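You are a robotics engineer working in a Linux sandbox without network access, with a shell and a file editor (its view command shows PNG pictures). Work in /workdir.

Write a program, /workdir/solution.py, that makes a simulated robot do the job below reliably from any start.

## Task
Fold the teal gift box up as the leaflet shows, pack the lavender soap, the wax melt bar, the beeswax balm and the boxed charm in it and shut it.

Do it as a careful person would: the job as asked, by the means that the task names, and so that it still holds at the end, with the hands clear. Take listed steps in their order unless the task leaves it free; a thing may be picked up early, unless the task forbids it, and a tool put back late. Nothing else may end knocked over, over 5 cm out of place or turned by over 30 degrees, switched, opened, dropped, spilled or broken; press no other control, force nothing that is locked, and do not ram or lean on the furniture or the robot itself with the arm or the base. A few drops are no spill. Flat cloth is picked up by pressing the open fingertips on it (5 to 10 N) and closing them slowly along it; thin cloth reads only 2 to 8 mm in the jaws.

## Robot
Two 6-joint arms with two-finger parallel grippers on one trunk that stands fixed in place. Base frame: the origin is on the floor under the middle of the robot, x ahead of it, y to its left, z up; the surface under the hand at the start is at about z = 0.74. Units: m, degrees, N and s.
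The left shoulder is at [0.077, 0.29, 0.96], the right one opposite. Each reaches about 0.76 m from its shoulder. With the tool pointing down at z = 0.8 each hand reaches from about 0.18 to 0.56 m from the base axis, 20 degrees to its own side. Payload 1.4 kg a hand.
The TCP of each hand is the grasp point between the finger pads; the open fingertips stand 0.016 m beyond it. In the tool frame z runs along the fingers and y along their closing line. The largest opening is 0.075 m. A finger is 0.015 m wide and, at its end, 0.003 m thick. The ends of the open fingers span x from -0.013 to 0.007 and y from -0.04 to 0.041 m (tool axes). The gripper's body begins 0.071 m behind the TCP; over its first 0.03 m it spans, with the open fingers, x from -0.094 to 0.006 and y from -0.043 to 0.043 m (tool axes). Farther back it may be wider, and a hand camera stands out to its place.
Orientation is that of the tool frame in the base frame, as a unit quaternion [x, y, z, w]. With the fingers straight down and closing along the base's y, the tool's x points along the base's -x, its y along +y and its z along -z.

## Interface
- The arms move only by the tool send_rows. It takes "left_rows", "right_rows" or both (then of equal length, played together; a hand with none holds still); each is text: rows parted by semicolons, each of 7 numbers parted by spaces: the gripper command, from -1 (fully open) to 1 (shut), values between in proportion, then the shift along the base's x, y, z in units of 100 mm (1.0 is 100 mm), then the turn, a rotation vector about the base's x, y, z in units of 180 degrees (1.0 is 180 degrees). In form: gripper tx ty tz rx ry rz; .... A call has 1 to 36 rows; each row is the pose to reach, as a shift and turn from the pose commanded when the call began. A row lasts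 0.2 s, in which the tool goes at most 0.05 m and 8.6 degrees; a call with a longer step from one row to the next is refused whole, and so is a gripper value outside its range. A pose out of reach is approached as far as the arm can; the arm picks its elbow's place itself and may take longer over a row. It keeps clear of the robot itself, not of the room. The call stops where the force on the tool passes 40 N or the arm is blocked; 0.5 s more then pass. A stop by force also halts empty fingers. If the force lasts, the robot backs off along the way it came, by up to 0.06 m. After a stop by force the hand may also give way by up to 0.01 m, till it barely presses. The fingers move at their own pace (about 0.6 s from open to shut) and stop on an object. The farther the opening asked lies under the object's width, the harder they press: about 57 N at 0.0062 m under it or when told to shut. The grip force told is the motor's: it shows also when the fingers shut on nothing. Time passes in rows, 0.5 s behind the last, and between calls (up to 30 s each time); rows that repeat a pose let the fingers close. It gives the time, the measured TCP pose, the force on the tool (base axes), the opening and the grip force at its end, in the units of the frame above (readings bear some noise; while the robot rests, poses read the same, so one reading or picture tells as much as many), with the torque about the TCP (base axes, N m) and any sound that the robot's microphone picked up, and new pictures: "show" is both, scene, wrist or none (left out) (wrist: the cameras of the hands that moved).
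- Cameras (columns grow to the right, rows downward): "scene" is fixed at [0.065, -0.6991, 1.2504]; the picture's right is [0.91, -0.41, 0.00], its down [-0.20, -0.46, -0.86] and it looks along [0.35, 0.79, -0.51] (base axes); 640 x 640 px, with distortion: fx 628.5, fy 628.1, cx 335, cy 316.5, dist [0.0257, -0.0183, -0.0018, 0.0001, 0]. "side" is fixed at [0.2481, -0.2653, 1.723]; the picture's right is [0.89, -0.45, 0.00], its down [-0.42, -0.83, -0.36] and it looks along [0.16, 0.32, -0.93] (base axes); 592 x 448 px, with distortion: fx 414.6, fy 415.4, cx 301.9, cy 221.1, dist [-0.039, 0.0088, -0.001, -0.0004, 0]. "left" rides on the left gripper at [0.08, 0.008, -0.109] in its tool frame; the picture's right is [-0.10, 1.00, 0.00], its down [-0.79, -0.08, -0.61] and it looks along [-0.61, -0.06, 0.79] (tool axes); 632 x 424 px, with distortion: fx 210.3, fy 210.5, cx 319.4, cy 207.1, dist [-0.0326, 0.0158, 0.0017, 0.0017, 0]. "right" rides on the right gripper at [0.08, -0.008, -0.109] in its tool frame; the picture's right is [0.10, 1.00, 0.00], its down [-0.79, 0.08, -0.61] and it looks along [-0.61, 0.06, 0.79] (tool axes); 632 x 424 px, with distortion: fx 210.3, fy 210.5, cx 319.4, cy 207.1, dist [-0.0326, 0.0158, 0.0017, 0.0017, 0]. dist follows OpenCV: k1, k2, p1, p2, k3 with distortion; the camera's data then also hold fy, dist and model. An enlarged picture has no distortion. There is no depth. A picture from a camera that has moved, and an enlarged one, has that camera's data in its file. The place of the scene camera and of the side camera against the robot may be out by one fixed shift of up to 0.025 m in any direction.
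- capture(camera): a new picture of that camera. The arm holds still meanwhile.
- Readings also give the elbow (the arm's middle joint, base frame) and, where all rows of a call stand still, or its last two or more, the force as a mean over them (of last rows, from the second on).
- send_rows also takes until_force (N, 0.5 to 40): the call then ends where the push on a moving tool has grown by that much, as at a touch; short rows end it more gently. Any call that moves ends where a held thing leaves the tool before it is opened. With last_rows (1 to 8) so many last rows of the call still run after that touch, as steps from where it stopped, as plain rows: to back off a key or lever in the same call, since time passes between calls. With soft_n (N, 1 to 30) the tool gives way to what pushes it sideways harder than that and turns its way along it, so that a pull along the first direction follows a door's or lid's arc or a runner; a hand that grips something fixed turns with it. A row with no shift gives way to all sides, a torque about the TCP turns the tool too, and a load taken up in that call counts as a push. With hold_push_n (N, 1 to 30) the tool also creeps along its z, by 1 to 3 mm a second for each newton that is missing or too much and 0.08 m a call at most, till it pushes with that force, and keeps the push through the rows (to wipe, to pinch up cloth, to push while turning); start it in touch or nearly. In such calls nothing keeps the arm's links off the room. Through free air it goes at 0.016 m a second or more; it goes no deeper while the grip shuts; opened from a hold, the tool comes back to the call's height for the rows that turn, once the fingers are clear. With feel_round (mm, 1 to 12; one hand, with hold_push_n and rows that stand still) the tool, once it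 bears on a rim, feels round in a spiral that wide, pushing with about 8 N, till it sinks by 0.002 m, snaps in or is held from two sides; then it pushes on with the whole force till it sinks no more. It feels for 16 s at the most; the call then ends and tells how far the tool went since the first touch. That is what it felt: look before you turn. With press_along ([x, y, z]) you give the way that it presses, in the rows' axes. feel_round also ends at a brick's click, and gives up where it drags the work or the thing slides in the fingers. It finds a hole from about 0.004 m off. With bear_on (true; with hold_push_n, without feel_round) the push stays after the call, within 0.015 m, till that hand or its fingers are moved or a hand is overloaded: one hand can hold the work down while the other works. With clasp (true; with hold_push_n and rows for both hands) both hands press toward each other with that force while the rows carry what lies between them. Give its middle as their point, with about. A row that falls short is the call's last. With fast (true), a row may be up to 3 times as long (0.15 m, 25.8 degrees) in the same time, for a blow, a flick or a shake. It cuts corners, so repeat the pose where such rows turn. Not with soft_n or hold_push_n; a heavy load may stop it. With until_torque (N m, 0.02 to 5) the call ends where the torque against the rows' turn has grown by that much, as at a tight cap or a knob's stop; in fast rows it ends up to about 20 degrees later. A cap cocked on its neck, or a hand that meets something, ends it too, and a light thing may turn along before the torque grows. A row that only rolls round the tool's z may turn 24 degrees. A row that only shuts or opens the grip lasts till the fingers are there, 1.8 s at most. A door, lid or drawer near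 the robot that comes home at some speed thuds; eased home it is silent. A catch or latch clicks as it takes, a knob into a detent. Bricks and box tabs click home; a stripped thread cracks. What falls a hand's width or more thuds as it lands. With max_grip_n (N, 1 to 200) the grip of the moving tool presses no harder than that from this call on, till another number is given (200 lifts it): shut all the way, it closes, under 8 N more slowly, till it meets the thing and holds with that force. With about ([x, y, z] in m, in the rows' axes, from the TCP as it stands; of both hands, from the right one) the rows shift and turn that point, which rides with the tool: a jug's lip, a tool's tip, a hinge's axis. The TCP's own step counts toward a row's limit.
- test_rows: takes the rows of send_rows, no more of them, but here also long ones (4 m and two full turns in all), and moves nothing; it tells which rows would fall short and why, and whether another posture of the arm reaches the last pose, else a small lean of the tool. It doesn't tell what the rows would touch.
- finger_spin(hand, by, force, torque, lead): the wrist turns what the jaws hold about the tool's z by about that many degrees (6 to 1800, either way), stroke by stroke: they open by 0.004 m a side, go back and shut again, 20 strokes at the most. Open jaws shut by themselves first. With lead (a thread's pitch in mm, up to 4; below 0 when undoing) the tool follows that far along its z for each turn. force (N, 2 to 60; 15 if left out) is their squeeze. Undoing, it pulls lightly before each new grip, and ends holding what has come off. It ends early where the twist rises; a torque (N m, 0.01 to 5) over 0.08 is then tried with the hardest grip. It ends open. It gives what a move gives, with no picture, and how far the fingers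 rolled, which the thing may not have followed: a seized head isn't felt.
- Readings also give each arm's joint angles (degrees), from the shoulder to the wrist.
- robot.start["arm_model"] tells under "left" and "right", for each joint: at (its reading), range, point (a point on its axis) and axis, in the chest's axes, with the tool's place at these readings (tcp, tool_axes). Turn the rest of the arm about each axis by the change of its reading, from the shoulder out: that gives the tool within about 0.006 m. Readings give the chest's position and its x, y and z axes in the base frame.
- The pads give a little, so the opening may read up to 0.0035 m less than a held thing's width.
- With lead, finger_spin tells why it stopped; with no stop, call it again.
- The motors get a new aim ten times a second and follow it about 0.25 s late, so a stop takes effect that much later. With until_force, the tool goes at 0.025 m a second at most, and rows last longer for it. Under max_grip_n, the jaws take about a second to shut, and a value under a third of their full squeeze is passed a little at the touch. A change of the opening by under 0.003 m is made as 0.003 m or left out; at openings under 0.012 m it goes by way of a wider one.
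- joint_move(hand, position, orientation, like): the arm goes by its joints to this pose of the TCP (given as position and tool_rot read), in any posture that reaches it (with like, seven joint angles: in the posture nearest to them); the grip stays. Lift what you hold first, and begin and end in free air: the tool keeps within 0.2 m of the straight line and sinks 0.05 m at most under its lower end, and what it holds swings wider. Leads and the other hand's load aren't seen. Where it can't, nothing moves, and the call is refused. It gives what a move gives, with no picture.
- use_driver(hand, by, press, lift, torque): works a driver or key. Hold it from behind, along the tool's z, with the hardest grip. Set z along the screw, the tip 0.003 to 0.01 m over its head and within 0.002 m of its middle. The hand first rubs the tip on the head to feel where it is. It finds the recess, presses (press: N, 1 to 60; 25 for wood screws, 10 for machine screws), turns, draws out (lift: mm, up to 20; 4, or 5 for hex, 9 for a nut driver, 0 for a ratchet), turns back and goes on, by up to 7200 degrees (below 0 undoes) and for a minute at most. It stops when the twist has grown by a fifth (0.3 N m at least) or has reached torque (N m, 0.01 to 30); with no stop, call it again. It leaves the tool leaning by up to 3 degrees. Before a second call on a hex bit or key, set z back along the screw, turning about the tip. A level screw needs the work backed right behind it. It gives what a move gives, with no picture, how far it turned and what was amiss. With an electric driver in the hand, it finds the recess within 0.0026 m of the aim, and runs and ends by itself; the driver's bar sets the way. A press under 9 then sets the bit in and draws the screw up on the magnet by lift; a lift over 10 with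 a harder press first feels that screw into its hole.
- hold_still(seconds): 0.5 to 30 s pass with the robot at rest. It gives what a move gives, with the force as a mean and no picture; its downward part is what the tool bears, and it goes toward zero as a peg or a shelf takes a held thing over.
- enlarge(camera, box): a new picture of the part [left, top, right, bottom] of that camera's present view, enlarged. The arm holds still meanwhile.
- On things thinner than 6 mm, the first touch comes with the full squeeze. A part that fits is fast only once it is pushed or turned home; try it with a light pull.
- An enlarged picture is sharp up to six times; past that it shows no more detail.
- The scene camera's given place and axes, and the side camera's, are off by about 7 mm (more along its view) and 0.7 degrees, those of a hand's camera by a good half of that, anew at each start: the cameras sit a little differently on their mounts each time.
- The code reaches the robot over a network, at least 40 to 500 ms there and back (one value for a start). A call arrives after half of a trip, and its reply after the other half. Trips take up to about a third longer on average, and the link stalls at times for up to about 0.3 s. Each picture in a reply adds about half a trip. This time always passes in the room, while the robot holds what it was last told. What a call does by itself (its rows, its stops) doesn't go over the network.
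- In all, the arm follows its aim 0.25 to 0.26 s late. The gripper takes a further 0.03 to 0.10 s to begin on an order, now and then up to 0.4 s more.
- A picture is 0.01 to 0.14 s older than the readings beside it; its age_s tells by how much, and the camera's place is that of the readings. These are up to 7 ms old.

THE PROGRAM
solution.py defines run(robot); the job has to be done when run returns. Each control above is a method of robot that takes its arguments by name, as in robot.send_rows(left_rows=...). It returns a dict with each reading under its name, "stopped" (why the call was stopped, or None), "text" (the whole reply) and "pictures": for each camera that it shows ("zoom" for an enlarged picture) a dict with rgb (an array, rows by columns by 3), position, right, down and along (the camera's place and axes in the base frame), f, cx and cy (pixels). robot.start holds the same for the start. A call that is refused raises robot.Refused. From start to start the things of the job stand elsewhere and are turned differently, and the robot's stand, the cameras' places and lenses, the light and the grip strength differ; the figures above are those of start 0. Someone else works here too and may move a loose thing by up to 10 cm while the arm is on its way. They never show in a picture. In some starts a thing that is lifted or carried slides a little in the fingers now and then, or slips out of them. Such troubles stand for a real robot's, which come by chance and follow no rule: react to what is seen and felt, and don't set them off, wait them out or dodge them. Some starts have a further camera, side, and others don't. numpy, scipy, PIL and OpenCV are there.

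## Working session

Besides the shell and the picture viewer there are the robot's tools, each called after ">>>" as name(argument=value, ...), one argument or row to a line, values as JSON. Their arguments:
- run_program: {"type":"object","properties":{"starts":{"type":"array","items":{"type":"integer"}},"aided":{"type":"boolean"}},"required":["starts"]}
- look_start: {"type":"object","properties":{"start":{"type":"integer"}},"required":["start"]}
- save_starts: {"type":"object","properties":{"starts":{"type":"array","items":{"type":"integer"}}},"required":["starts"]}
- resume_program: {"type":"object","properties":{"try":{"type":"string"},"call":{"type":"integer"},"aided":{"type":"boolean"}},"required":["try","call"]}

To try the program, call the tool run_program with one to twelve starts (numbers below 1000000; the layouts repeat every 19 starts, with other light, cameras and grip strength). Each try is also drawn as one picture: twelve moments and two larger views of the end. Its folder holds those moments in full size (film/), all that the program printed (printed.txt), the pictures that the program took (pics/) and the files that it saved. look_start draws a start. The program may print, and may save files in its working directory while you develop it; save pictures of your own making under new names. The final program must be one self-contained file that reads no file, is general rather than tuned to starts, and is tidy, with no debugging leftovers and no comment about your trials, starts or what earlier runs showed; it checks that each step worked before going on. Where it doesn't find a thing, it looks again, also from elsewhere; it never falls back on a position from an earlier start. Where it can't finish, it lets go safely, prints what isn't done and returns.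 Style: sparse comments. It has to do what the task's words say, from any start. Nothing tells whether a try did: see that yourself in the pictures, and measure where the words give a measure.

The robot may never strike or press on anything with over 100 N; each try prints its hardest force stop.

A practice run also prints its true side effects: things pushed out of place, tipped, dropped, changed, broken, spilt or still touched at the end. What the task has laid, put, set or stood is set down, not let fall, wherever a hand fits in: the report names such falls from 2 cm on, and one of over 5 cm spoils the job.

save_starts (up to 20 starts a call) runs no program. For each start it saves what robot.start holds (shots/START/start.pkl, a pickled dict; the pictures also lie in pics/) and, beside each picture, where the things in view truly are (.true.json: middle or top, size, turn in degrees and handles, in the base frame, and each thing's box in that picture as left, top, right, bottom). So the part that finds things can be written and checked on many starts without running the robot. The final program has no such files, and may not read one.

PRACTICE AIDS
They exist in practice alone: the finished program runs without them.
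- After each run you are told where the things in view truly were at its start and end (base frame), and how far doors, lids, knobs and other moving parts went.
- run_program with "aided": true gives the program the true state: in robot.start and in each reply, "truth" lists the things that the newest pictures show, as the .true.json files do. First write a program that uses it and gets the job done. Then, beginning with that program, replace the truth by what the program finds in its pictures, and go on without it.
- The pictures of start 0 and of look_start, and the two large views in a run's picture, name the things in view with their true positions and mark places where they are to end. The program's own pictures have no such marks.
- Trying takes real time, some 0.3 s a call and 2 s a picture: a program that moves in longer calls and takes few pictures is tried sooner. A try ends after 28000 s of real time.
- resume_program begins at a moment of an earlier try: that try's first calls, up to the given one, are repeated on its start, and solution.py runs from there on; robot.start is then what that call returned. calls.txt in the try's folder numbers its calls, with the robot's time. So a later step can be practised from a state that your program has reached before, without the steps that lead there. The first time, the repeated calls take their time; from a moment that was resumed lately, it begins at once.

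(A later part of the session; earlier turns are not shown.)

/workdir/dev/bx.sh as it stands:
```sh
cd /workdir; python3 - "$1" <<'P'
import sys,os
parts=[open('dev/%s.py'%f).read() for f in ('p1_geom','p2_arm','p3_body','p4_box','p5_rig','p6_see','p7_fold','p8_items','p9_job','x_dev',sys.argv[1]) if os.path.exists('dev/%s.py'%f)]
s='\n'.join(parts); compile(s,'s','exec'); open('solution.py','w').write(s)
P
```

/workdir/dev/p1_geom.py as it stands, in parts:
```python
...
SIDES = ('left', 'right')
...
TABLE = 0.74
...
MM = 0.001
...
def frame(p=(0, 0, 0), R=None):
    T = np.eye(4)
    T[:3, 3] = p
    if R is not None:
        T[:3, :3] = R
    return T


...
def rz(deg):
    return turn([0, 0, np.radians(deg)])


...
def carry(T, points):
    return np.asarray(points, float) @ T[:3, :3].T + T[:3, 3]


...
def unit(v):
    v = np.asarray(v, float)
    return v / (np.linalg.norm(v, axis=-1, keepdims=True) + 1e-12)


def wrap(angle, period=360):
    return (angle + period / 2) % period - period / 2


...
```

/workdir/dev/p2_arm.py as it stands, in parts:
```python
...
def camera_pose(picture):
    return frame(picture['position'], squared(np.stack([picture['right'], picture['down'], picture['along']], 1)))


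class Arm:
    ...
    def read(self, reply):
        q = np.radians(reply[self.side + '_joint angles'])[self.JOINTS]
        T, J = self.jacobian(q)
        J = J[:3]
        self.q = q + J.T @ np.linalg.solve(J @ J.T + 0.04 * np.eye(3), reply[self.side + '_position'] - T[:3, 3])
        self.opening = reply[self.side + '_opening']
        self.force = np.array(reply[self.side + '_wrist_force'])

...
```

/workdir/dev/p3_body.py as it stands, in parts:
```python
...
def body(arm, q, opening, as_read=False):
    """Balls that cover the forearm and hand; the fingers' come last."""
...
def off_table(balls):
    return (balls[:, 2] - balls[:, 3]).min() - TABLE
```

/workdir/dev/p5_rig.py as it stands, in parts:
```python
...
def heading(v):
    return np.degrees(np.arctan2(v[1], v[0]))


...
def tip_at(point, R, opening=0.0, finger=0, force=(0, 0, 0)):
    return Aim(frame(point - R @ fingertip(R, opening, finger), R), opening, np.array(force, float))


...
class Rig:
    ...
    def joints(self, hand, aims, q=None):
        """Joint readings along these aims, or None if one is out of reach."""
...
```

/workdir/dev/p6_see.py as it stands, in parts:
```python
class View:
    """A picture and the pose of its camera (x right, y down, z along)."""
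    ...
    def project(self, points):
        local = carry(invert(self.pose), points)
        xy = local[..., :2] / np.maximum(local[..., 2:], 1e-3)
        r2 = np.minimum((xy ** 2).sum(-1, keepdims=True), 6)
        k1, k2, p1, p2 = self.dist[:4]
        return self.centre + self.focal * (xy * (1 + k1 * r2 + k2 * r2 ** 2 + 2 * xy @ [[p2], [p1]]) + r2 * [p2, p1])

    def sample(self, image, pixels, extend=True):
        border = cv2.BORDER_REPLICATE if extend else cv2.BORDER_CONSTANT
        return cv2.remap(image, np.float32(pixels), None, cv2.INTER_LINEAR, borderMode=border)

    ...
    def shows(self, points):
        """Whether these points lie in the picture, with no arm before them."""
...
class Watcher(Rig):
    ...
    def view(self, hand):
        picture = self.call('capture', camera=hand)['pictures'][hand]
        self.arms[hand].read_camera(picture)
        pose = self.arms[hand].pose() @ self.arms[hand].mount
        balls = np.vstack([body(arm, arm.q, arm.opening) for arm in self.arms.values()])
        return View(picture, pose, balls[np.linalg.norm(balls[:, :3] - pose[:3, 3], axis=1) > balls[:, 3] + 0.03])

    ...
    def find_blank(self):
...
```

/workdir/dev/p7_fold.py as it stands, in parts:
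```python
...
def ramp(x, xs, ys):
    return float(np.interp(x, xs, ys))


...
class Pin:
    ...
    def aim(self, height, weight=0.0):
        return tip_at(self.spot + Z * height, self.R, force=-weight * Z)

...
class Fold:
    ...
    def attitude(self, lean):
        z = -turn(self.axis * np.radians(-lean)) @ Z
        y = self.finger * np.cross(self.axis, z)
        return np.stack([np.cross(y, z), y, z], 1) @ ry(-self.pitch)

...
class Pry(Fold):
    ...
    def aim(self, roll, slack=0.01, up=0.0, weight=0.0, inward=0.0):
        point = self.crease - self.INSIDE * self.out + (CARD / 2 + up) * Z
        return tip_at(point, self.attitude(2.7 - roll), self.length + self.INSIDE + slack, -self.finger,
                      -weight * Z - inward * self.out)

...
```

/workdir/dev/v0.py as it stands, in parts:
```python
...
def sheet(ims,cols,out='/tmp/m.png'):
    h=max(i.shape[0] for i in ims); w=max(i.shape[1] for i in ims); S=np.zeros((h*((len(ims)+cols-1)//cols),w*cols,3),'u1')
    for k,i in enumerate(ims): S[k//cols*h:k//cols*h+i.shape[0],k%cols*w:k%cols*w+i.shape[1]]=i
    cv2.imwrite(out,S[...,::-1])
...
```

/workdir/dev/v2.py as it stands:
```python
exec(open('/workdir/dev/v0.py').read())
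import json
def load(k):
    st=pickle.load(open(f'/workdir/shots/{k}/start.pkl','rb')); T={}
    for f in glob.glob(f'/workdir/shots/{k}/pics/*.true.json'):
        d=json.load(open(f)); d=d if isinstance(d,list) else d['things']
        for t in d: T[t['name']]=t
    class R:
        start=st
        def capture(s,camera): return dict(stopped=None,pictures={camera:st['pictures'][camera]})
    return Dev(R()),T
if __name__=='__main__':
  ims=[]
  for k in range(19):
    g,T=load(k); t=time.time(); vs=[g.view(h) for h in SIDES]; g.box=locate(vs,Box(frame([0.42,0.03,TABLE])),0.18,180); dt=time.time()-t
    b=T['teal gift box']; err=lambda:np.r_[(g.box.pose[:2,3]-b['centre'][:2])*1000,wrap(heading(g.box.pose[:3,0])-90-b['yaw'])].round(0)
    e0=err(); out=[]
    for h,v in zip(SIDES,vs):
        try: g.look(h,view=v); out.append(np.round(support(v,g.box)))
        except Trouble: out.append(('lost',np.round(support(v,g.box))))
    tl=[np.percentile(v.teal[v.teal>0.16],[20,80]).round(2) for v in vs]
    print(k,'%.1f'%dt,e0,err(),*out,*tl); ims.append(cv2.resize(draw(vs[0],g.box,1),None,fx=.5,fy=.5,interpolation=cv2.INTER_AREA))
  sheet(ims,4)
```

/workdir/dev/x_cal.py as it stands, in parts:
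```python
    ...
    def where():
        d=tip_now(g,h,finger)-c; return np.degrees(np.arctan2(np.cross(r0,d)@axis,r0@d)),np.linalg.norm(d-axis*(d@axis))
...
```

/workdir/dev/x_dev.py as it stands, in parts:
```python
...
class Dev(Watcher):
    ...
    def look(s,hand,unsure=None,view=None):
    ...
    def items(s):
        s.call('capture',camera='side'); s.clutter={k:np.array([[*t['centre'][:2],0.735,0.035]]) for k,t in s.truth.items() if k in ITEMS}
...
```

View /tmp/m.png

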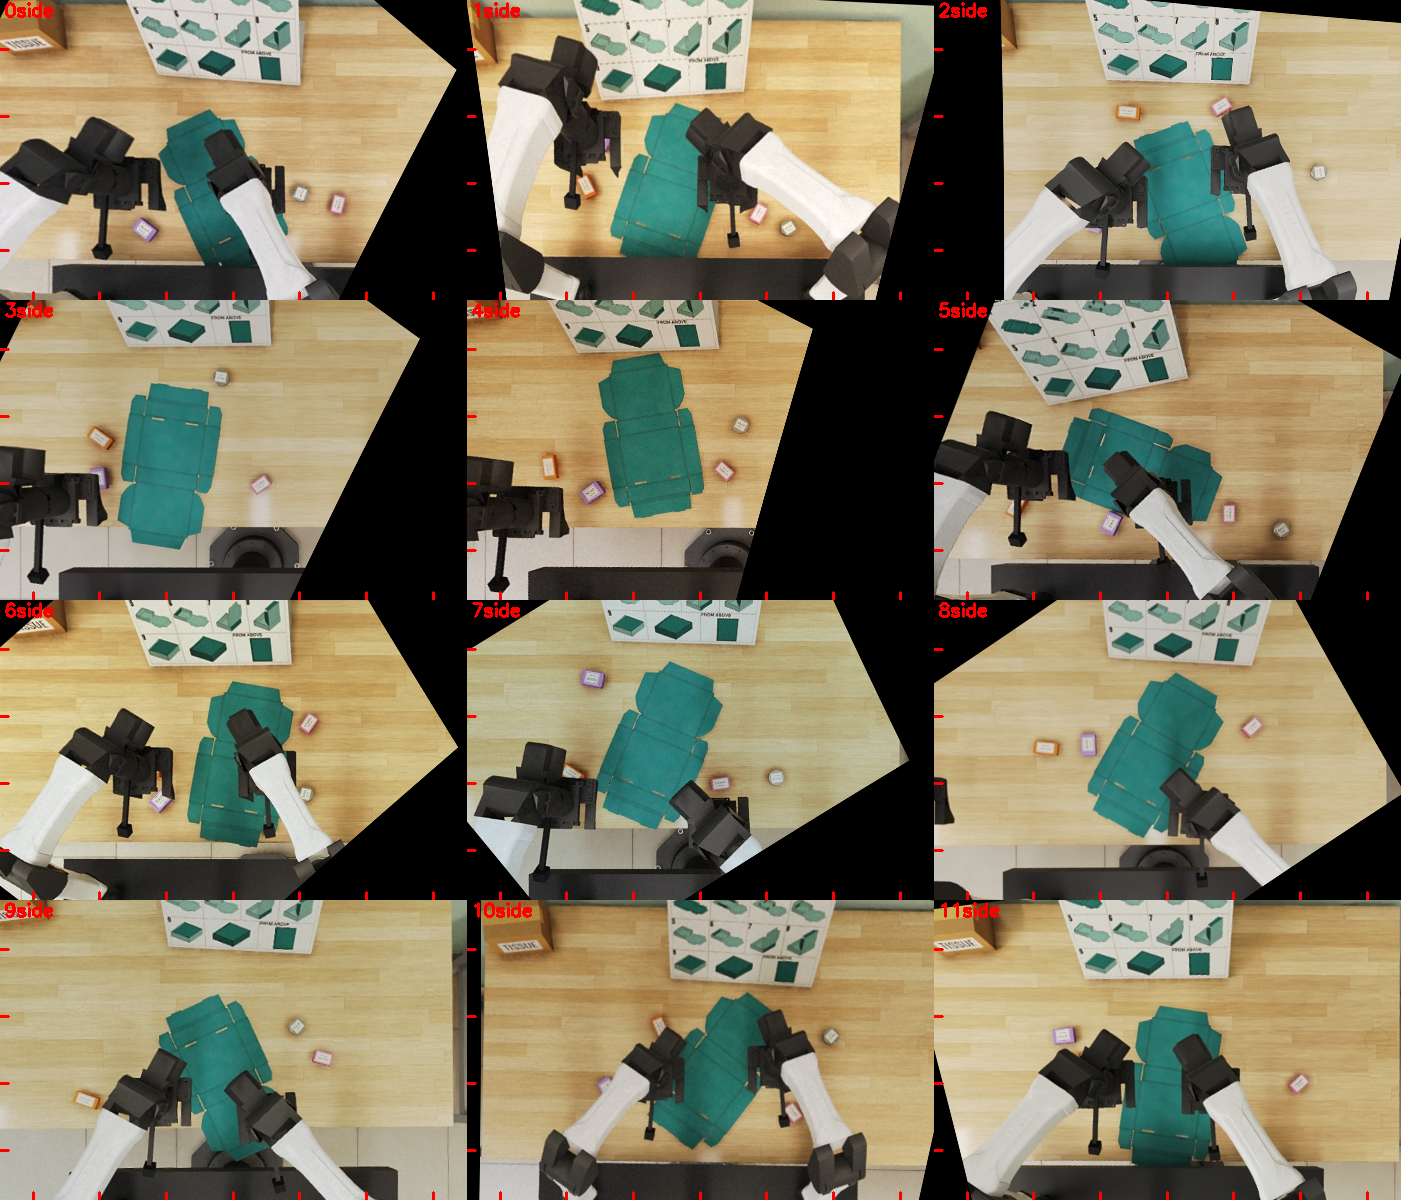

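View /tmp/m2.png

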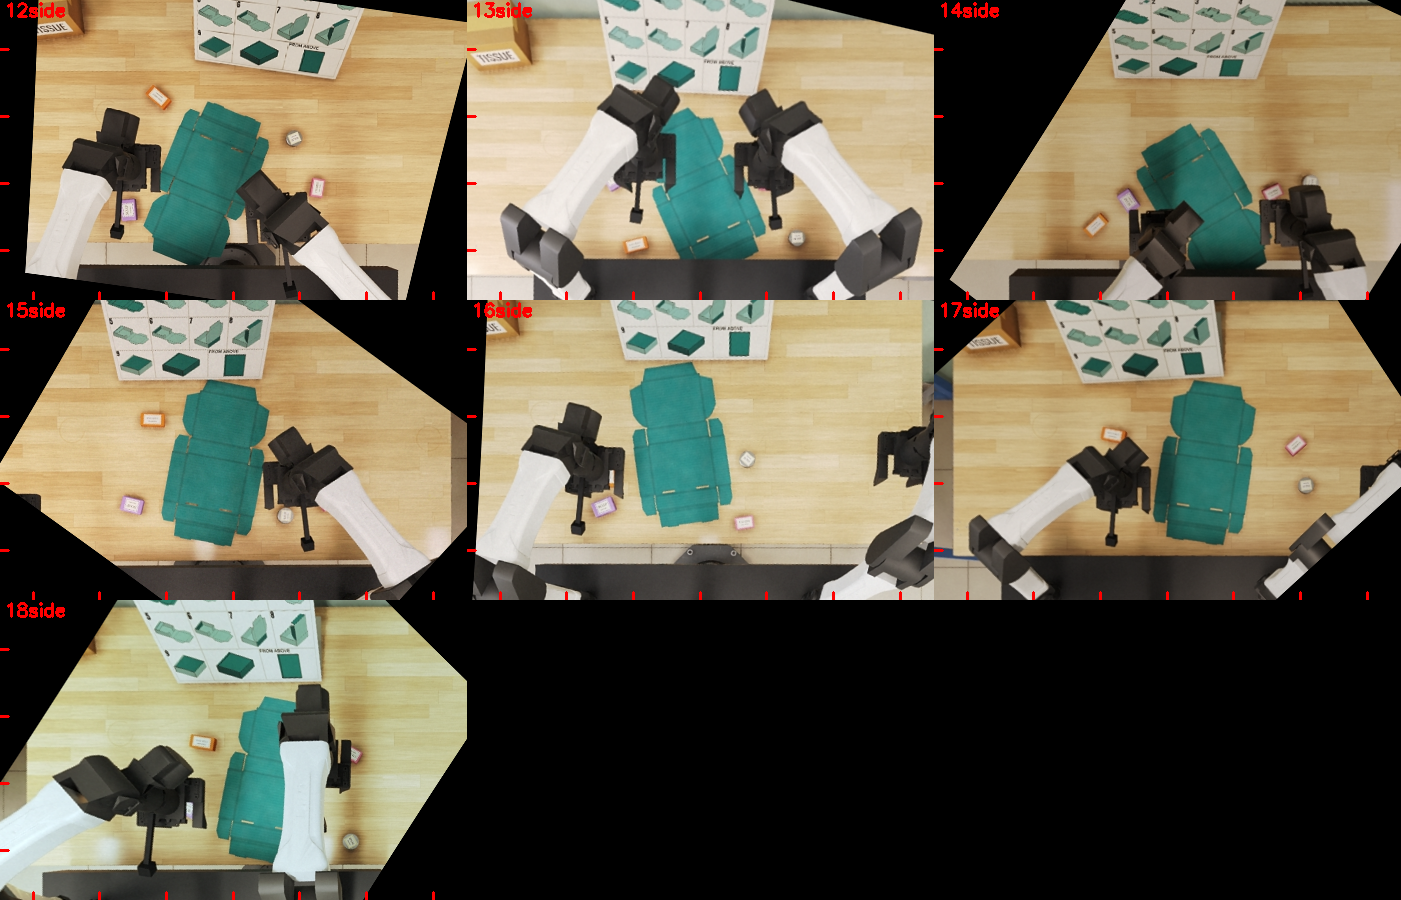

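```bash
cd /workdir; cat > dev/i3.py <<'P'
exec(open('/workdir/dev/v0.py').read())
import json,os
import matplotlib; 
P
python3 -c "import matplotlib" ; cat > dev/i3.py <<'P'
exec(open('/workdir/dev/v0.py').read())
import json,os
S=np.full((1000,1000,3),255,'u1'); cols={'lavender soap':(150,0,200),'wax melt bar':(255,120,0),'beeswax balm':(90,90,90),'boxed charm':(255,0,80)}
P=lambda a,b:(int(300+a*500),int(500-b*300))
rows={k:[] for k in cols}
for k in range(19):
    st=pickle.load(open(f'/workdir/shots/{k}/start.pkl','rb'))
    for cam in SIDES:
        p=st['pictures'][cam]; v=View(p,camera_pose(p))
        L=np.log(cv2.GaussianBlur(v.rgb,(0,0),0.7)+12); C=np.dstack([L[...,0]-L[...,1],L[...,2]-L[...,1]])
        G=np.stack([*np.meshgrid(np.arange(0.25,0.65,0.01),np.arange(-0.5,0.5,0.01),indexing='ij'),np.full((40,100),TABLE)],-1).reshape(-1,3)
        px=v.project(G[v.shows(G)])[None]; c=v.sample(C,px)[0]; c=c[v.sample(v.teal,px)[0]<0]; w=np.median(c,0); print(k,cam,w,c.std(0),len(c))
        for a,b in (c-w)[::6]: cv2.circle(S,P(a,b),1,(0,160,0),-1)
        for t in json.load(open(f'/workdir/shots/{k}/pics/000_{cam}.true.json'))['things']:
            if t['name'] in cols and 'box' in t:
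                b=t['box']
                if min(b[:2])<5 or b[2]>627 or b[3]>419: continue
                for a_,b_ in (C[b[1]:b[3],b[0]:b[2]].reshape(-1,2)-w)[::5]: cv2.circle(S,P(a_,b_),1,cols[t['name']],-1)
                if (b[2]-b[0])*(b[3]-b[1])>1500:
                    g=np.stack([*np.meshgrid(np.arange(-50,50,0.5),np.arange(-50,50,0.5)),np.zeros((200,200))],-1)*MM
                    rows[t['name']].append(v.sample(v.rgb,v.project(carry(frame([*t['centre'][:2],TABLE+t['size'][2]],rz(t['yaw'])),g))).astype('u1'))
for a in np.arange(-0.6,1.4,0.2): cv2.line(S,P(a,-2),P(a,2),(200,200,200) if abs(a)>0.01 else (0,0,0))
for b in np.arange(-1.6,1.7,0.2): cv2.line(S,P(-1,b),P(2,b),(200,200,200) if abs(b)>0.01 else (0,0,0))
cv2.imwrite('/tmp/m2.png',S[...,::-1])
sheet(sum([(r+[r[0]*0]*6)[:6] for r in rows.values()],[]),6)
P
python3 dev/i3.py | head -12
```

```text
0 left [ 0.11 -0.27] [0.07 0.08] 2329
0 right [ 0.1  -0.29] [0.07 0.08] 2501
1 left [ 0.13 -0.35] [0.07 0.1 ] 2403
1 right [ 0.12 -0.32] [0.07 0.1 ] 2421
2 left [ 0.12 -0.2 ] [0.05 0.08] 2609
2 right [ 0.1  -0.19] [0.05 0.08] 2450
3 left [ 0.11 -0.28] [0.05 0.08] 2467
3 right [ 0.1  -0.25] [0.08 0.08] 1901
4 left [ 0.12 -0.35] [0.07 0.11] 2679
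4 right [ 0.11 -0.35] [0.06 0.1 ] 1892
5 left [ 0.18 -0.33] [0.07 0.09] 2265
5 right [ 0.15 -0.3 ] [0.09 0.1 ] 2364Traceback (most recent call last):
  File "<string>", line 1, in <module>
    import matplotlib
ModuleNotFoundError: No module named 'matplotlib'
```

View /tmp/m.png

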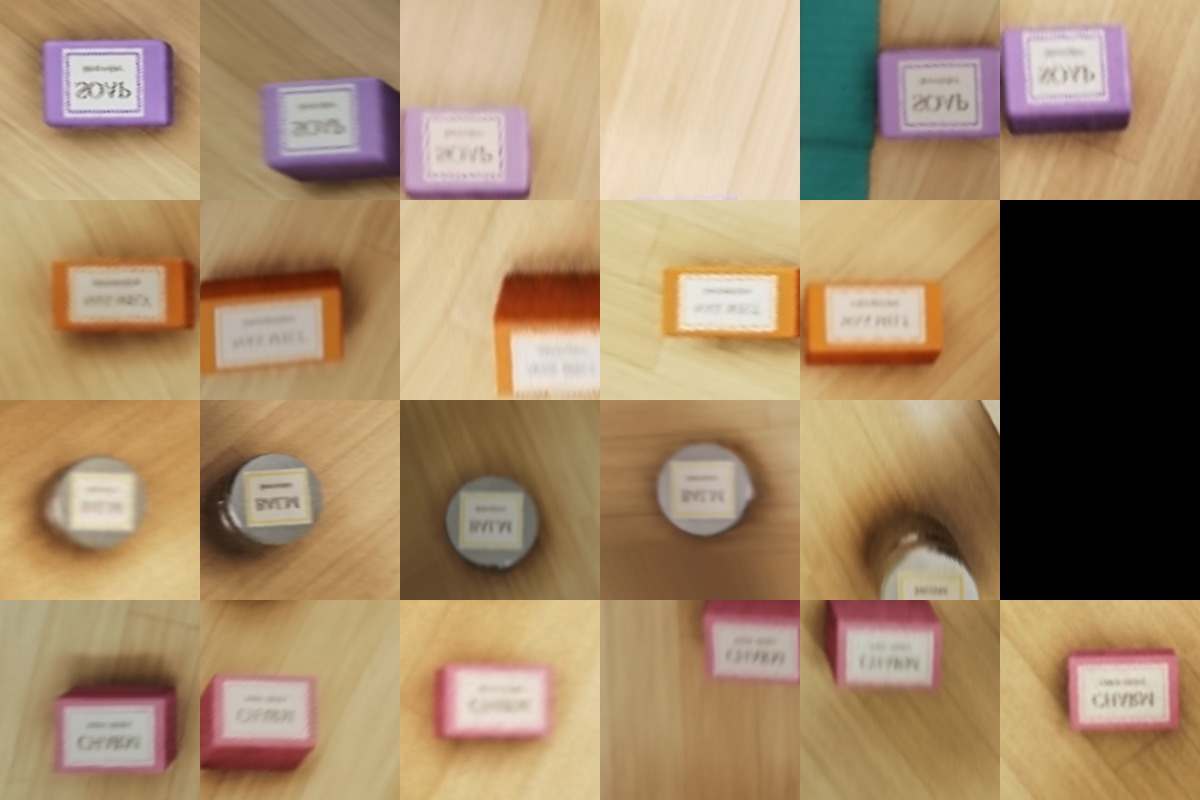

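View /tmp/m2.png

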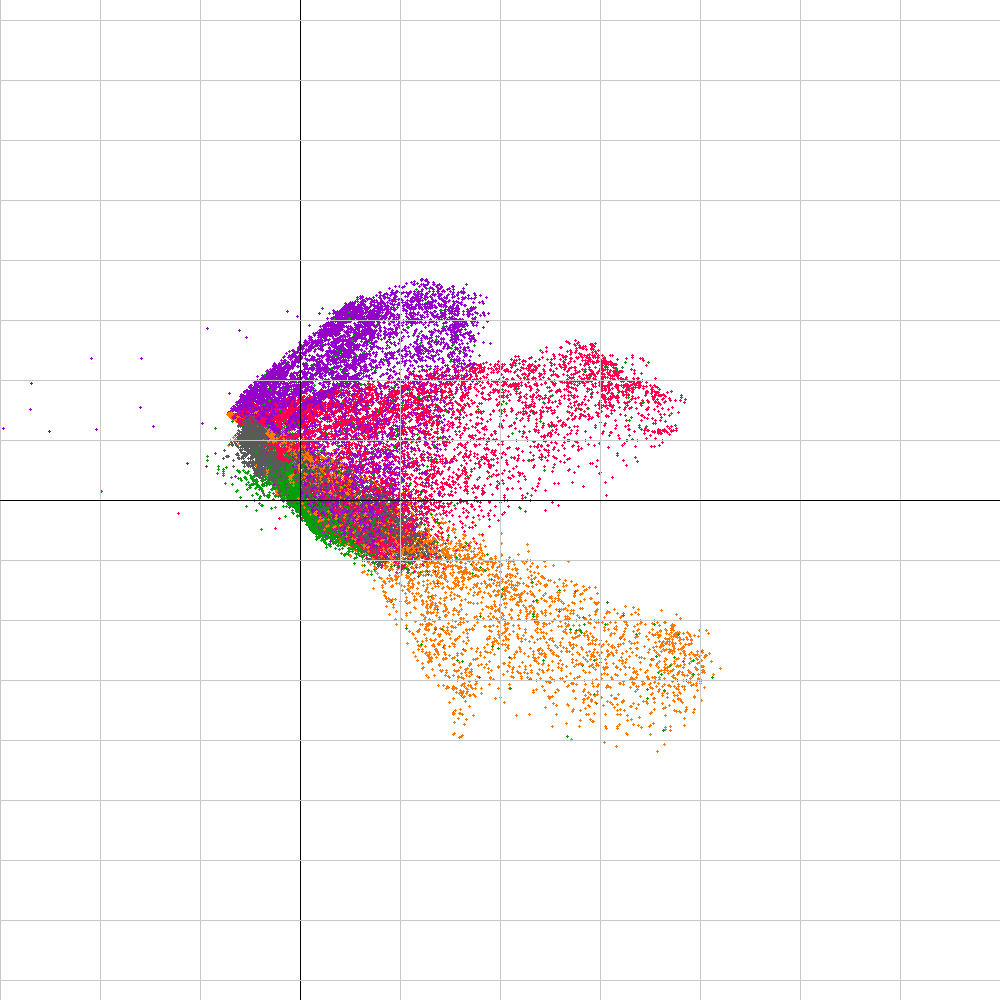

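```bash
cd /workdir; cat > dev/t6.py <<'P'
exec(open('/workdir/dev/v2.py').read().split("if __name__")[0])
g,T=load(3)
for roll in (0,90):
  for pitch in (0,12,20,30,40,45,50,55,60,65):
    best_=None
    for r in np.arange(0.4,0.78,0.005):
        n=unit([1,-0.4,0]); p=g.arms['left'].points[0]*[1,1,0]+r*n+Z*(TABLE+(0.006 if roll==0 else 0.018))
        R=attitude(heading(n)+roll,-pitch*n); aim=tip_at(p,R,0.06 if roll==0 else 0)
        q=g.joints('left',[aim])
        if q: b=body(g.arms['left'],q[0],aim.opening); best_=(round(r,3),np.degrees(q[0]).round(),round(off_table(b[:-12])*1000))
    print(roll,pitch,best_)
print(g.arms['left'].points[0], np.degrees(g.arms['left'].limits))
P
python3 dev/t6.py
```

```text
0 0 (np.float64(0.485), array([22., 77., 30., 73., 90.,  0.]), 86)
0 12 (np.float64(0.535), array([22., 77., 30., 61., 90.,  0.]), 89)
0 20 (np.float64(0.57), array([22., 76., 32., 52., 90.,  0.]), 79)
0 30 (np.float64(0.615), array([22., 78., 31., 41., 90.,  0.]), 56)
0 40 (np.float64(0.655), array([22., 79., 34., 28., 90.,  0.]), 31)
0 45 (np.float64(0.675), array([22., 81., 33., 22., 90.,  0.]), 17)
0 50 (np.float64(0.695), array([22., 84., 30., 17., 90.,  0.]), 4)
0 55 (np.float64(0.71), array([22., 84., 32.,  9., 90.,  0.]), -9)
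0 60 (np.float64(0.725), array([22., 87., 30.,  3., 90.,  0.]), -23)
0 65 (np.float64(0.735), array([22., 87., 33., -6., 90.,  0.]), -37)
90 0 (np.float64(0.525), array([17., 75., 32., 73., 90., 85.]), 98)
90 12 (np.float64(0.58), array([17., 76., 30., 61., 89., 85.]), 91)
90 20 (np.float64(0.615), array([17., 77., 31., 52., 88., 86.]), 84)
90 30 (np.float64(0.655), array([17., 78., 33., 39., 88., 86.]), 72)
90 40 (np.float64(0.69), array([17., 80., 35., 25., 87., 87.]), 58)
90 45 (np.float64(0.71), array([17., 84., 30., 21., 87., 87.]), 51)
90 50 (np.float64(0.725), array([17., 87., 29., 14., 87., 87.]), 42)
90 55 (np.float64(0.735), array([17., 87., 32.,  6., 86., 88.]), 34)
90 60 (np.float64(0.745), array([17., 90., 31., -1., 86., 88.]), 25)
90 65 (np.float64(0.75), array([ 17.,  91.,  34., -10.,  86.,  88.]), 16)
[0.06 0.3  0.92] [[-148.  173.]
 [ -88.  118.]
 [   2.  175.]
 [ -88.   88.]
 [   2.  178.]
 [-118.  118.]]
```

```bash
cd /workdir/dev; cat > p8_items.py <<'P'

# Colours are logs of red and blue over green, less those of the table.
WHITE = -0.11, 0.27


def hues(view):
    """The picture's colours, with the card and the dark arms made to look like the table."""
    rgb = cv2.GaussianBlur(view.rgb, (0, 0), 0.6)
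    ratios = np.log((rgb[..., ::2] + 12) / (rgb[..., 1:2] + 12))
    wood = (ratios[..., 0] > 0.03) & (ratios[..., 1] < -0.12)
    if wood.mean() < 0.02:
        return np.zeros_like(ratios)
    bright = np.clip((rgb.max(-1) / np.median(rgb[wood, 0]) - 0.25) / 0.15, 0, 1)
    plain = cv2.erode(np.float32(view.teal < 0.07), np.ones((3, 3)))
    return (ratios - np.median(ratios[wood], 0)) * (bright * plain)[..., None]


class Item:
    """A block or tin with a white label; its frame is at the middle of its underside, x along its length."""

    def __init__(self, size, corner, label, colour, slot):
        self.size, self.corner, self.label, self.colour, self.slot = MM * np.array(size), MM * corner, label, colour, slot
        self.round = 2 * corner == size[0]

    def pattern(self, pitch):
        """Points on and round the top, the colours expected there, and the way out for those beyond the edge."""
        spans = [np.arange(pitch / 2, half + 0.008, pitch) for half in self.size[:2] / 2]
        points = np.array(list(itertools.product(*(np.r_[-span, span] for span in spans))))
        core = self.size[:2] / 2 - self.corner
        out = points - np.clip(points, -core, core)
        beyond = np.linalg.norm(out, axis=1, keepdims=True) > self.corner
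        on_label = (np.abs(points) < MM * np.array(self.label) / 2).all(1, keepdims=True)
        return points, np.where(on_label, WHITE, self.colour) * ~beyond, out * beyond

    def likeness(self, view, colours, poses, pitch):
        """How alike, up to 1, the picture and the item's pattern are at each pose."""
        points, expected, out = self.pattern(pitch)
        eyes = np.einsum('nji,nj->ni', poses[:, :3, :3], view.pose[:3, 3] - poses[:, :3, 3])
        heights = self.size[2] * (((eyes[:, None, :2] - points) * out).sum(2) <= 0)
        local = np.dstack([np.broadcast_to(points, (len(poses), *points.shape)), heights])
        seen = view.sample(colours, view.project(local @ poses[:, :3, :3].transpose(0, 2, 1) + poses[:, None, :3, 3]))
        power = (expected ** 2).sum()
        return (seen * expected).sum((1, 2)) / np.sqrt(power * np.maximum((seen ** 2).sum((1, 2)), 0.25 * power))

    def seek(self, view, centre, span):
        """The likeness and the pose of the best match within span of the centre, in that frame's plane."""
        colours, steps = hues(view), np.arange(-span, span + MM, 0.007)
        spots = np.array([(x, y, self.size[2]) for x in steps for y in steps])
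        tops = carry(centre, spots)
        keep = (tops[:, 0] > 0.15) & (tops[:, 0] < 0.8) & view.shows(tops)
        spots = spots[keep]
        if len(spots):
            spots = spots[view.sample(colours, view.project(tops[keep])[:, None])[:, 0, 1] > 0.1] * [1, 1, 0]
        if not len(spots):
            return 0.0, centre
        found, turns = [], [0] if self.round else range(0, 180, 20)
        for angle in turns:
            poses = centre @ np.array([frame(spot, rz(angle)) for spot in spots])
            scores = self.likeness(view, colours, poses, 0.005)
            found += [(scores[k], poses[k]) for k in scores.argsort()[-2:]]
        found = sorted(found, key=lambda match: -match[0])[:3]
        for step in (3, 2, 1, 0.5):
            moves = np.array([frame(MM * step * np.array([x, y, 0]), rz(2.5 * step * angle)) for x in (-1, 0, 1)
                              for y in (-1, 0, 1) for angle in ([0] if self.round else (-1, 0, 1))])
            for k, (_, pose) in enumerate(found):
                for _ in range(2):
                    scores = self.likeness(view, colours, pose @ moves, 0.002)
                    pose = pose @ moves[scores.argmax()]
                found[k] = scores.max(), pose
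        return max(found, key=lambda match: match[0])


ITEMS = {'lavender soap': Item((64, 44, 18), 4, (41, 38), (0.1, 0.6), (27, -36)),
         'wax melt bar': Item((70, 36, 17), 1, (53, 30), (0.33, -0.5), (-30, 34)),
         'boxed charm': Item((54, 36, 16), 1, (46, 30), (0.3, 0.36), (-30, -42)),
         'beeswax balm': Item((47, 47, 18), 23.5, (33, 30), WHITE, (27, 38))}
P
sed -i "s/^ITEMS=.*$//" x_dev.py; sh bx.sh e14; cat > i4.py <<'P'
exec(open('/workdir/dev/v2.py').read().split("if __name__")[0])
for k in range(19):
    g,T=load(k); g.find_blank(); out=''
    for h in SIDES:
        try: g.look(h)
        except Trouble: pass
    for h in SIDES:
        v=g.view(h); t0=time.time()
        for n,it in ITEMS.items():
            s,p=it.seek(v,frame([0.45,0,TABLE]),0.56); t=T[n]; e=np.linalg.norm(p[:2,3]-t['centre'][:2])*1000
            vis=v.shows(np.array([t['centre']]))[0]
            out+=' %s%.2f%s'%('+' if e<40 else '-',s,'(%2d,%3d)'%(e,wrap(heading(p[:3,0])-t['yaw'],180)*(not it.round)) if e<40 else '  VIS   ' if vis else '        ')
        out+=' |'
    print('#',k,out,'%.1f'%(time.time()-t0))
P
python3 i4.py | grep '^#'
```

```text
# 0  +0.96( 7, -1) +0.77(13, -1) +0.86( 2, -1) -0.91  VIS    | +0.95( 8, -1) +0.68(13, -1) +0.86( 3, -1) +0.89( 3,  0) | 1.3
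# 1  +0.84( 8, -2) +0.73(10, -1) -0.76  VIS    -0.81         | +0.91(13,  0) +0.66(12, -1) +0.84( 2,  0) -0.82  VIS    | 2.1
# 2  +0.93( 7,  1) +0.69(10,  1) -0.65         +0.85(14,  0) | +0.89(11,  1) +0.62( 9,  0) +0.77(12,  0) +0.83(14,  0) | 1.1
# 3  +0.90(14,  0) -0.39  VIS    +0.80(13,  0) -0.72         | -0.64         +0.44(21, -1) +0.86(11, -1) -0.75         | 1.7
# 4  +0.89( 4,  0) +0.74( 6,  0) -0.65  VIS    -0.73  VIS    | -0.73         -0.30         -0.62  VIS    -0.75         | 1.8
# 5  +0.96( 6, -1) +0.80(12,  0) +0.84( 2, -1) -0.81         | +0.95( 6, -1) +0.73(12,  0) +0.87( 1, -1) -0.83  VIS    | 1.5
# 6  +0.93( 5,  1) +0.61( 9,  3) -0.73  VIS    -0.79  VIS    | +0.92( 3,  1) +0.70( 7,  0) -0.73         -0.78  VIS    | 1.6
# 7  +0.90(11,  1) -0.40         -0.73  VIS    -0.76  VIS    | -0.51         +0.58( 4,  1) -0.60  VIS    -0.75  VIS    | 1.1
# 8  +0.92( 5,  0) -0.23         -0.72  VIS    -0.81         | +0.88( 3,  3) +0.75( 4,  0) -0.77         -0.83  VIS    | 1.5
# 9  +0.91( 6,  0) +0.79(12,  0) +0.83( 6, -1) -0.74  VIS    | +0.89( 5,  2) +0.72(10,  1) +0.74( 8,  0) -0.75         | 1.4
# 10  +0.95( 7,  0) +0.69( 8,  0) +0.85( 3,  0) -0.90  VIS    | +0.93( 8, -2) +0.63( 8,  1) -0.74  VIS    -0.87  VIS    | 1.1
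# 11  -0.77  VIS    +0.76( 7, -1) -0.72         -0.88  VIS    | +0.90( 6,  0) +0.68( 7, -1) -0.75  VIS    -0.91  VIS    | 2.2
# 12  +0.96(10,  1) +0.75(14,  0) -0.67  VIS    -0.87  VIS    | +0.92(11,  0) -0.43         +0.80( 7,  1) -0.81         | 1.5
# 13  +0.93( 4,  0) +0.71( 3, -1) +0.84( 1,  0) -0.87  VIS    | +0.90( 3,  0) +0.76( 3,  0) +0.85( 2,  0) -0.80  VIS    | 2.1
# 14  +0.92( 7, -1) +0.76( 6, -1) +0.82(12, -1) -0.86  VIS    | +0.91( 8, -1) -0.41         -0.72  VIS    -0.83  VIS    | 1.1
# 15  +0.94( 7,  0) -0.29         -0.76         -0.83         | +0.94( 3,  0) +0.62( 6, -3) +0.82( 1,  0) -0.89  VIS    | 1.2
# 16  +0.91( 9,  0) +0.76( 8,  0) -0.71  VIS    -0.89  VIS    | -0.74         -0.29         -0.67  VIS    +0.88( 5,  0) | 0.9
# 17  +0.94( 7,  0) -0.29         +0.85(12,  1) +0.88(10,  0) | -0.75         +0.34(23,-85) -0.63         -0.79  VIS    | 1.2
# 18  +0.92( 4,  1) +0.71( 4,  0) -0.70  VIS    -0.86  VIS    | +0.86( 6,  3) +0.72( 4,  0) -0.69  VIS    -0.84         | 1.1
```

```bash
cd /workdir/dev; cat > i5.py <<'P'
exec(open('/workdir/dev/v2.py').read().split("if __name__")[0])
ims=[]
for k in (0,1,5,6,10,11,12,13,16):
    g,T=load(k); g.find_blank()
    for h in SIDES:
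        v=g.view(h); it=ITEMS['beeswax balm']; s,p=it.seek(v,frame([0.45,0,TABLE]),0.56); t=T['beeswax balm']
        G=np.stack([*np.meshgrid(np.arange(-50,50,0.7),np.arange(-50,50,0.7)),np.full((143,143),18)],-1)*MM
        H=np.clip(128+300*hues(v),0,255); H=np.dstack([H[...,0],H[...,0]*0+128,H[...,1]])
        for q in (p,frame([*t['centre'][:2],TABLE])):
            px=v.project(carry(q,G)); im=np.hstack([v.sample(v.rgb,px),v.sample(H,px)]).astype('u1')
            cv2.putText(im,'%d%s %.2f %.2f %.2f'%(k,h[0],s if q is p else it.seek(v,q,0.014)[0],*q[:2,3]),(2,12),0,0.45,(255,0,0),1); ims.append(im)
sheet(ims,4)
P
python3 i5.py >/dev/null
```

```text
(no output)
```

View /tmp/m.png

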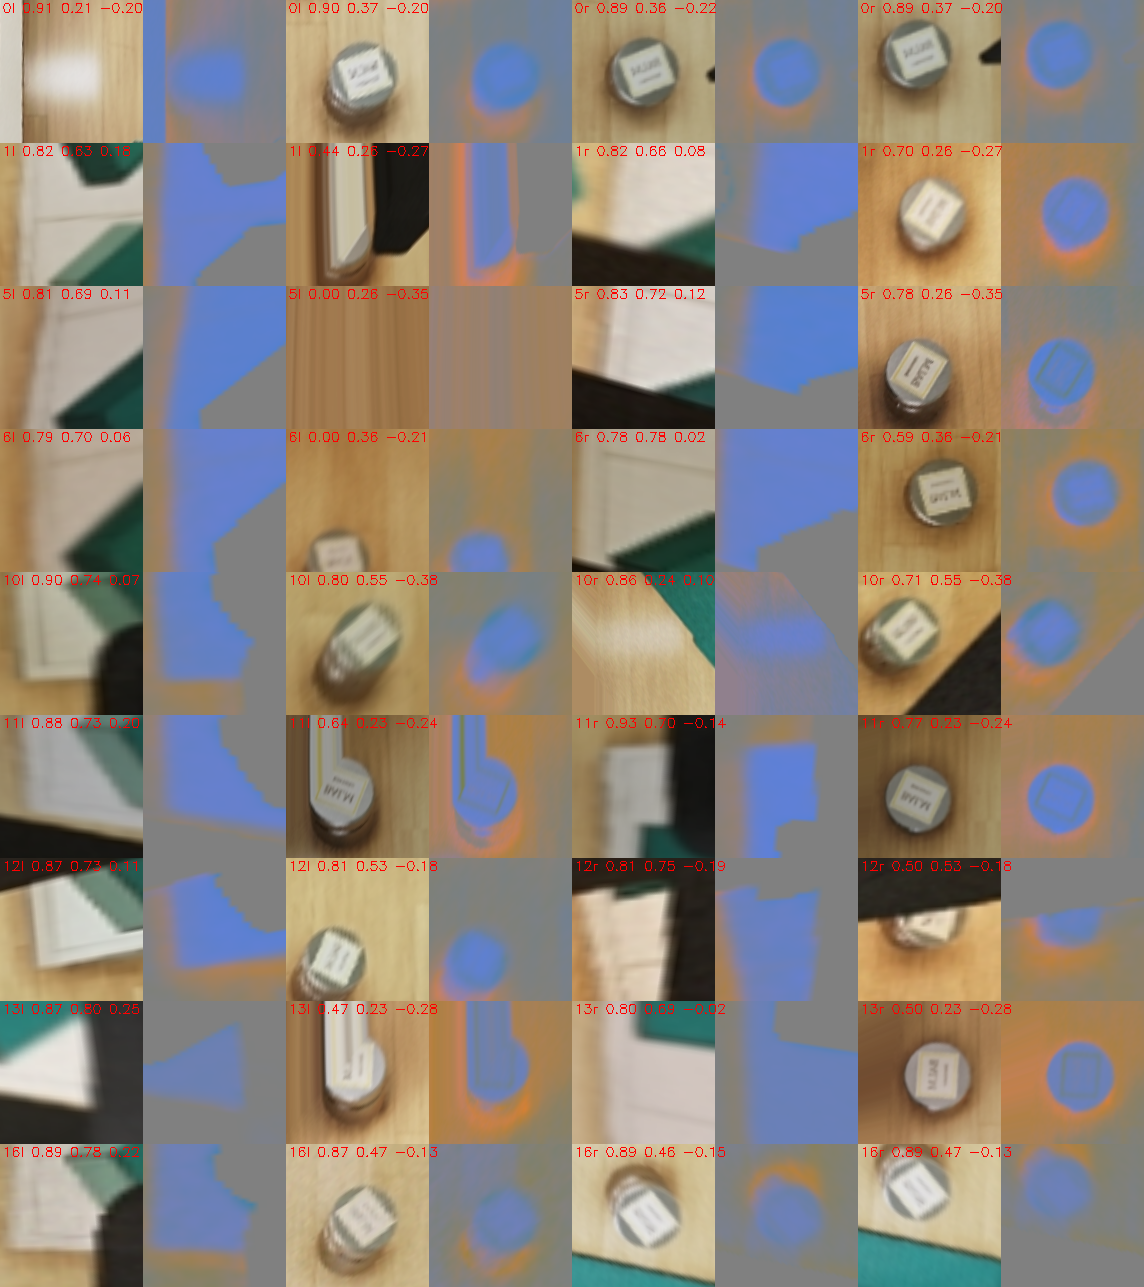

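```bash
cd /workdir/dev; python3 - <<'P'
s=open('p8_items.py').read()
a=s.index("class Item:"); b=s.index("ITEMS = {")
s=s[:a]+'''class Item:
    """A block or tin with a white label; its frame is at the middle of its underside, x along its length."""

    def __init__(self, size, corner, label, colour, slot):
        self.size, self.corner, self.label = MM * np.array(size), MM * corner, MM * np.array(label)
        self.colour, self.slot = np.array(colour), slot
        self.core = self.size[:2] / 2 - self.corner
        self.round = 2 * corner == size[0]

    def offsets(self, points):
        """For each point, its distance beyond the outline and the way out."""
        out = points - np.clip(points, -self.core, self.core)
        return np.linalg.norm(out, axis=1, keepdims=True) - self.corner, unit(out)

    def outline(self):
        bearings = np.radians(np.arange(5, 360, 10))
        far = np.c_[np.cos(bearings), np.sin(bearings)] * self.size[:2] * 0.72
        beyond, out = self.offsets(far)
        return far - beyond * out, out

    def seen(self, view, colours, poses, points, out):
        """The colours at points of the top; those beyond a side that faces the camera are taken on the ground."""
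        eyes = np.einsum('nji,nj->ni', poses[:, :3, :3], view.pose[:3, 3] - poses[:, :3, 3])
        heights = self.size[2] * (((eyes[:, None, :2] - points) * out).sum(2) <= 0)
        local = np.dstack([np.broadcast_to(points, (len(poses), *points.shape)), heights])
        return view.sample(colours, view.project(local @ poses[:, :3, :3].transpose(0, 2, 1) + poses[:, None, :3, 3]))

    def likeness(self, view, colours, poses, pitch):
        """The correlation of the picture with the item's pattern, at each pose."""
        spans = [np.arange(pitch / 2, half + 0.011, pitch) for half in self.size[:2] / 2]
        points = np.array(list(itertools.product(*(np.r_[-span, span] for span in spans))))
        beyond, out = self.offsets(points)
        on_label = (np.abs(points) < self.label / 2).all(1, keepdims=True)
        expected = np.where(on_label, WHITE, self.colour) * (beyond < 0)
        seen = self.seen(view, colours, poses, points, out * (beyond > 0))
        expected, seen = expected - expected.mean(0), seen - seen.mean(1, keepdims=True)
        power = (expected ** 2).sum()
        return (seen * expected).sum((1, 2)) / np.sqrt(power * np.maximum((seen ** 2).sum((1, 2)), 0.25 * power))

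    def proof(self, view, colours, pose):
        """The share of the outline that shows as a sharp edge, if the border has the right hue."""
        points, out = self.outline()
        inside = self.seen(view, colours, pose[None], points - 0.0022 * out, 0 * out)[0]
        outside = self.seen(view, colours, pose[None], points + 0.0025 * out, out)[0]
        edge = np.clip((inside - outside) @ self.colour / (0.45 * self.colour @ self.colour), 0, 1).mean()
        if self.round:
            return edge * ramp(np.linalg.norm(inside.mean(0) - WHITE), [0.17, 0.27], [1, 0])
        tint, wanted = inside.mean(0) - WHITE, self.colour - WHITE
        return edge * ramp(unit(tint) @ unit(wanted), [0.75, 0.9], [0, 1]) \\
            * ramp(tint @ wanted / (wanted @ wanted), [0.15, 0.3], [0, 1])

    def refined(self, view, colours, pose):
        for step in (3, 3, 2, 2, 1, 1, 0.5):
            moves = np.array([frame(MM * step * np.array([x, y, 0]), rz(2.5 * step * angle)) for x in (-1, 0, 1)
                              for y in (-1, 0, 1) for angle in ([0] if self.round else (-1, 0, 1))])
            pose = pose @ moves[self.likeness(view, colours, pose @ moves, 0.002).argmax()]
        return pose

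    def seek(self, view, centre, span):
        """The proof and the pose of the best match within span of the centre, in that frame's plane."""
        colours, steps = hues(view), np.arange(-span, span + MM, 0.007)
        spots = np.array([(x, y, self.size[2]) for x in steps for y in steps])
        tops = carry(centre, spots)
        pale = view.sample(colours, view.project(tops).reshape(len(steps), -1, 2))[..., 1].ravel() > 0.08
        spots = spots[pale & (np.abs(tops[:, 0] - 0.47) < 0.32) & view.shows(tops)] * [1, 1, 0]
        if not len(spots):
            return 0.0, centre
        poses = np.array([centre @ np.array([frame(spot, rz(angle)) for spot in spots])
                          for angle in ([0] if self.round else range(0, 180, 20))])
        scores = np.array([self.likeness(view, colours, row, 0.005) for row in poses])
        found = []
        while not found or len(found) < 6 and scores.max() > 0.4:
            turned, k = np.unravel_index(scores.argmax(), scores.shape)
            scores[:, np.linalg.norm(spots - spots[k], axis=1) < 0.025] = -1
            pose = self.refined(view, colours, poses[turned, k])
            found.append((self.proof(view, colours, pose), pose))
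        return max(found, key=lambda match: match[0])


'''+s[b:]
s=s.replace("(70, 36, 17), 1,","(70, 36, 17), 2,").replace("(54, 36, 16), 1,","(54, 36, 16), 2,")
open('p8_items.py','w').write(s)
P
sh bx.sh e14; python3 i4.py | grep '^#'
```

```text
# 0  +1.00( 7, -1) +0.74(13, -1) +0.91( 1,  0) +0.87( 1,  0) | +1.00( 8, -1) +0.59(13, -1) +1.00( 3, -1) +0.95( 3,  0) | 1.9
# 1  +0.13( 8, -2) +0.69(10, -1) +0.88( 4,  0) -0.78         | +0.77(13, -1) +0.59(12, -1) +0.92( 2,  0) +1.00( 3,  0) | 2.1
# 2  +0.22( 7,  1) +0.67(10,  1) -0.56         -0.65  VIS    | +0.19(10,  1) +0.49( 9,  0) +0.72(13,  1) +0.72(15,  0) | 1.0
# 3  +1.00(14,  0) -0.11  VIS    +0.89(13,  0) -0.42         | -0.00         +0.51(21,  0) +0.88(10, -1) -0.39         | 1.4
# 4  +1.00( 5,  1) +0.67( 6,  0) +0.87(14,  0) +0.34(18,  0) | -0.00         -0.13         +0.87(10,  0) -0.41         | 1.3
# 5  +1.00( 6, -1) +0.78(12,  0) +0.91( 1, -1) -0.68         | +0.97( 6, -1) +0.75(12,  0) +1.00( 1, -1) +1.00( 4,  0) | 1.7
# 6  +1.00( 5,  2) +0.46( 9,  3) -0.69  VIS    +0.82(13,  0) | +0.95( 3,  2) +0.72( 7,  0) -0.74         +0.85(11,  0) | 1.3
# 7  +0.61(11,  1) -0.22         +0.93( 7,  1) +0.44( 9,  0) | -0.00         +0.45( 4,  1) +0.86( 7,  1) +0.58( 8,  0) | 1.2
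# 8  +0.60(11, 16) -0.10         -0.70  VIS    -0.59         | +0.00( 3,  3) +0.69( 4,  0) -0.73         +0.95( 1,  0) | 1.5
# 9  +1.00( 6,  0) +0.80(12,  0) +0.79( 6, -1) -0.49  VIS    | +0.42( 5,  0) +0.60(10,  1) -0.67  VIS    -0.72         | 1.2
# 10  +1.00( 7,  0) +0.61( 8, -1) +0.93( 3,  0) -0.87  VIS    | +1.00( 8,  0) +0.44( 8,  1) +1.00( 4,  0) +0.93( 7,  0) | 1.2
# 11  +0.00(12,-52) +0.74( 7, -1) +0.66( 8, -1) +0.88( 7,  0) | +0.75( 6,  0) +0.64( 7, -1) +0.90( 9,  0) +1.00( 7,  0) | 2.0
# 12  +1.00(10,  1) +0.72(14,  0) +0.86( 9,  1) +0.86(10,  0) | +0.96(11,  0) -0.10         +0.90( 6,  0) -0.68         | 1.2
# 13  +0.10( 4,  0) +0.82( 3, -1) +0.85( 1,  0) +0.79( 3,  0) | +0.35( 3,  0) +0.80( 2,  0) +0.89( 2,  0) +1.00( 4,  0) | 2.2
# 14  +0.98( 7, -1) +0.74( 6, -1) +0.91(13, -1) -0.69  VIS    | +0.98( 8, -1) -0.11         +1.00(13, -1) +0.90(15,  0) | 1.1
# 15  +0.94( 7,  0) -0.07         -0.68         -0.62         | +0.98( 3,  0) +0.45( 6, -1) +0.98( 2,  0) +1.00( 0,  0) | 1.3
# 16  +0.97( 8,  0) +0.75( 8,  0) +0.97( 2, -1) -0.84  VIS    | -0.00         -0.27         +0.99( 3,  0) +0.75( 4,  0) | 0.8
# 17  +0.93( 7,  0) -0.18         +0.74(12,  1) -0.77  VIS    | -0.00         -0.16         -0.00         +0.78( 8,  0) | 1.1
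# 18  +1.00( 3,  1) +0.73( 4,  1) +0.85( 9,  1) +1.00(10,  0) | +0.90( 6,  3) +0.75( 4,  0) -0.61  VIS    -0.60         | 1.0
```

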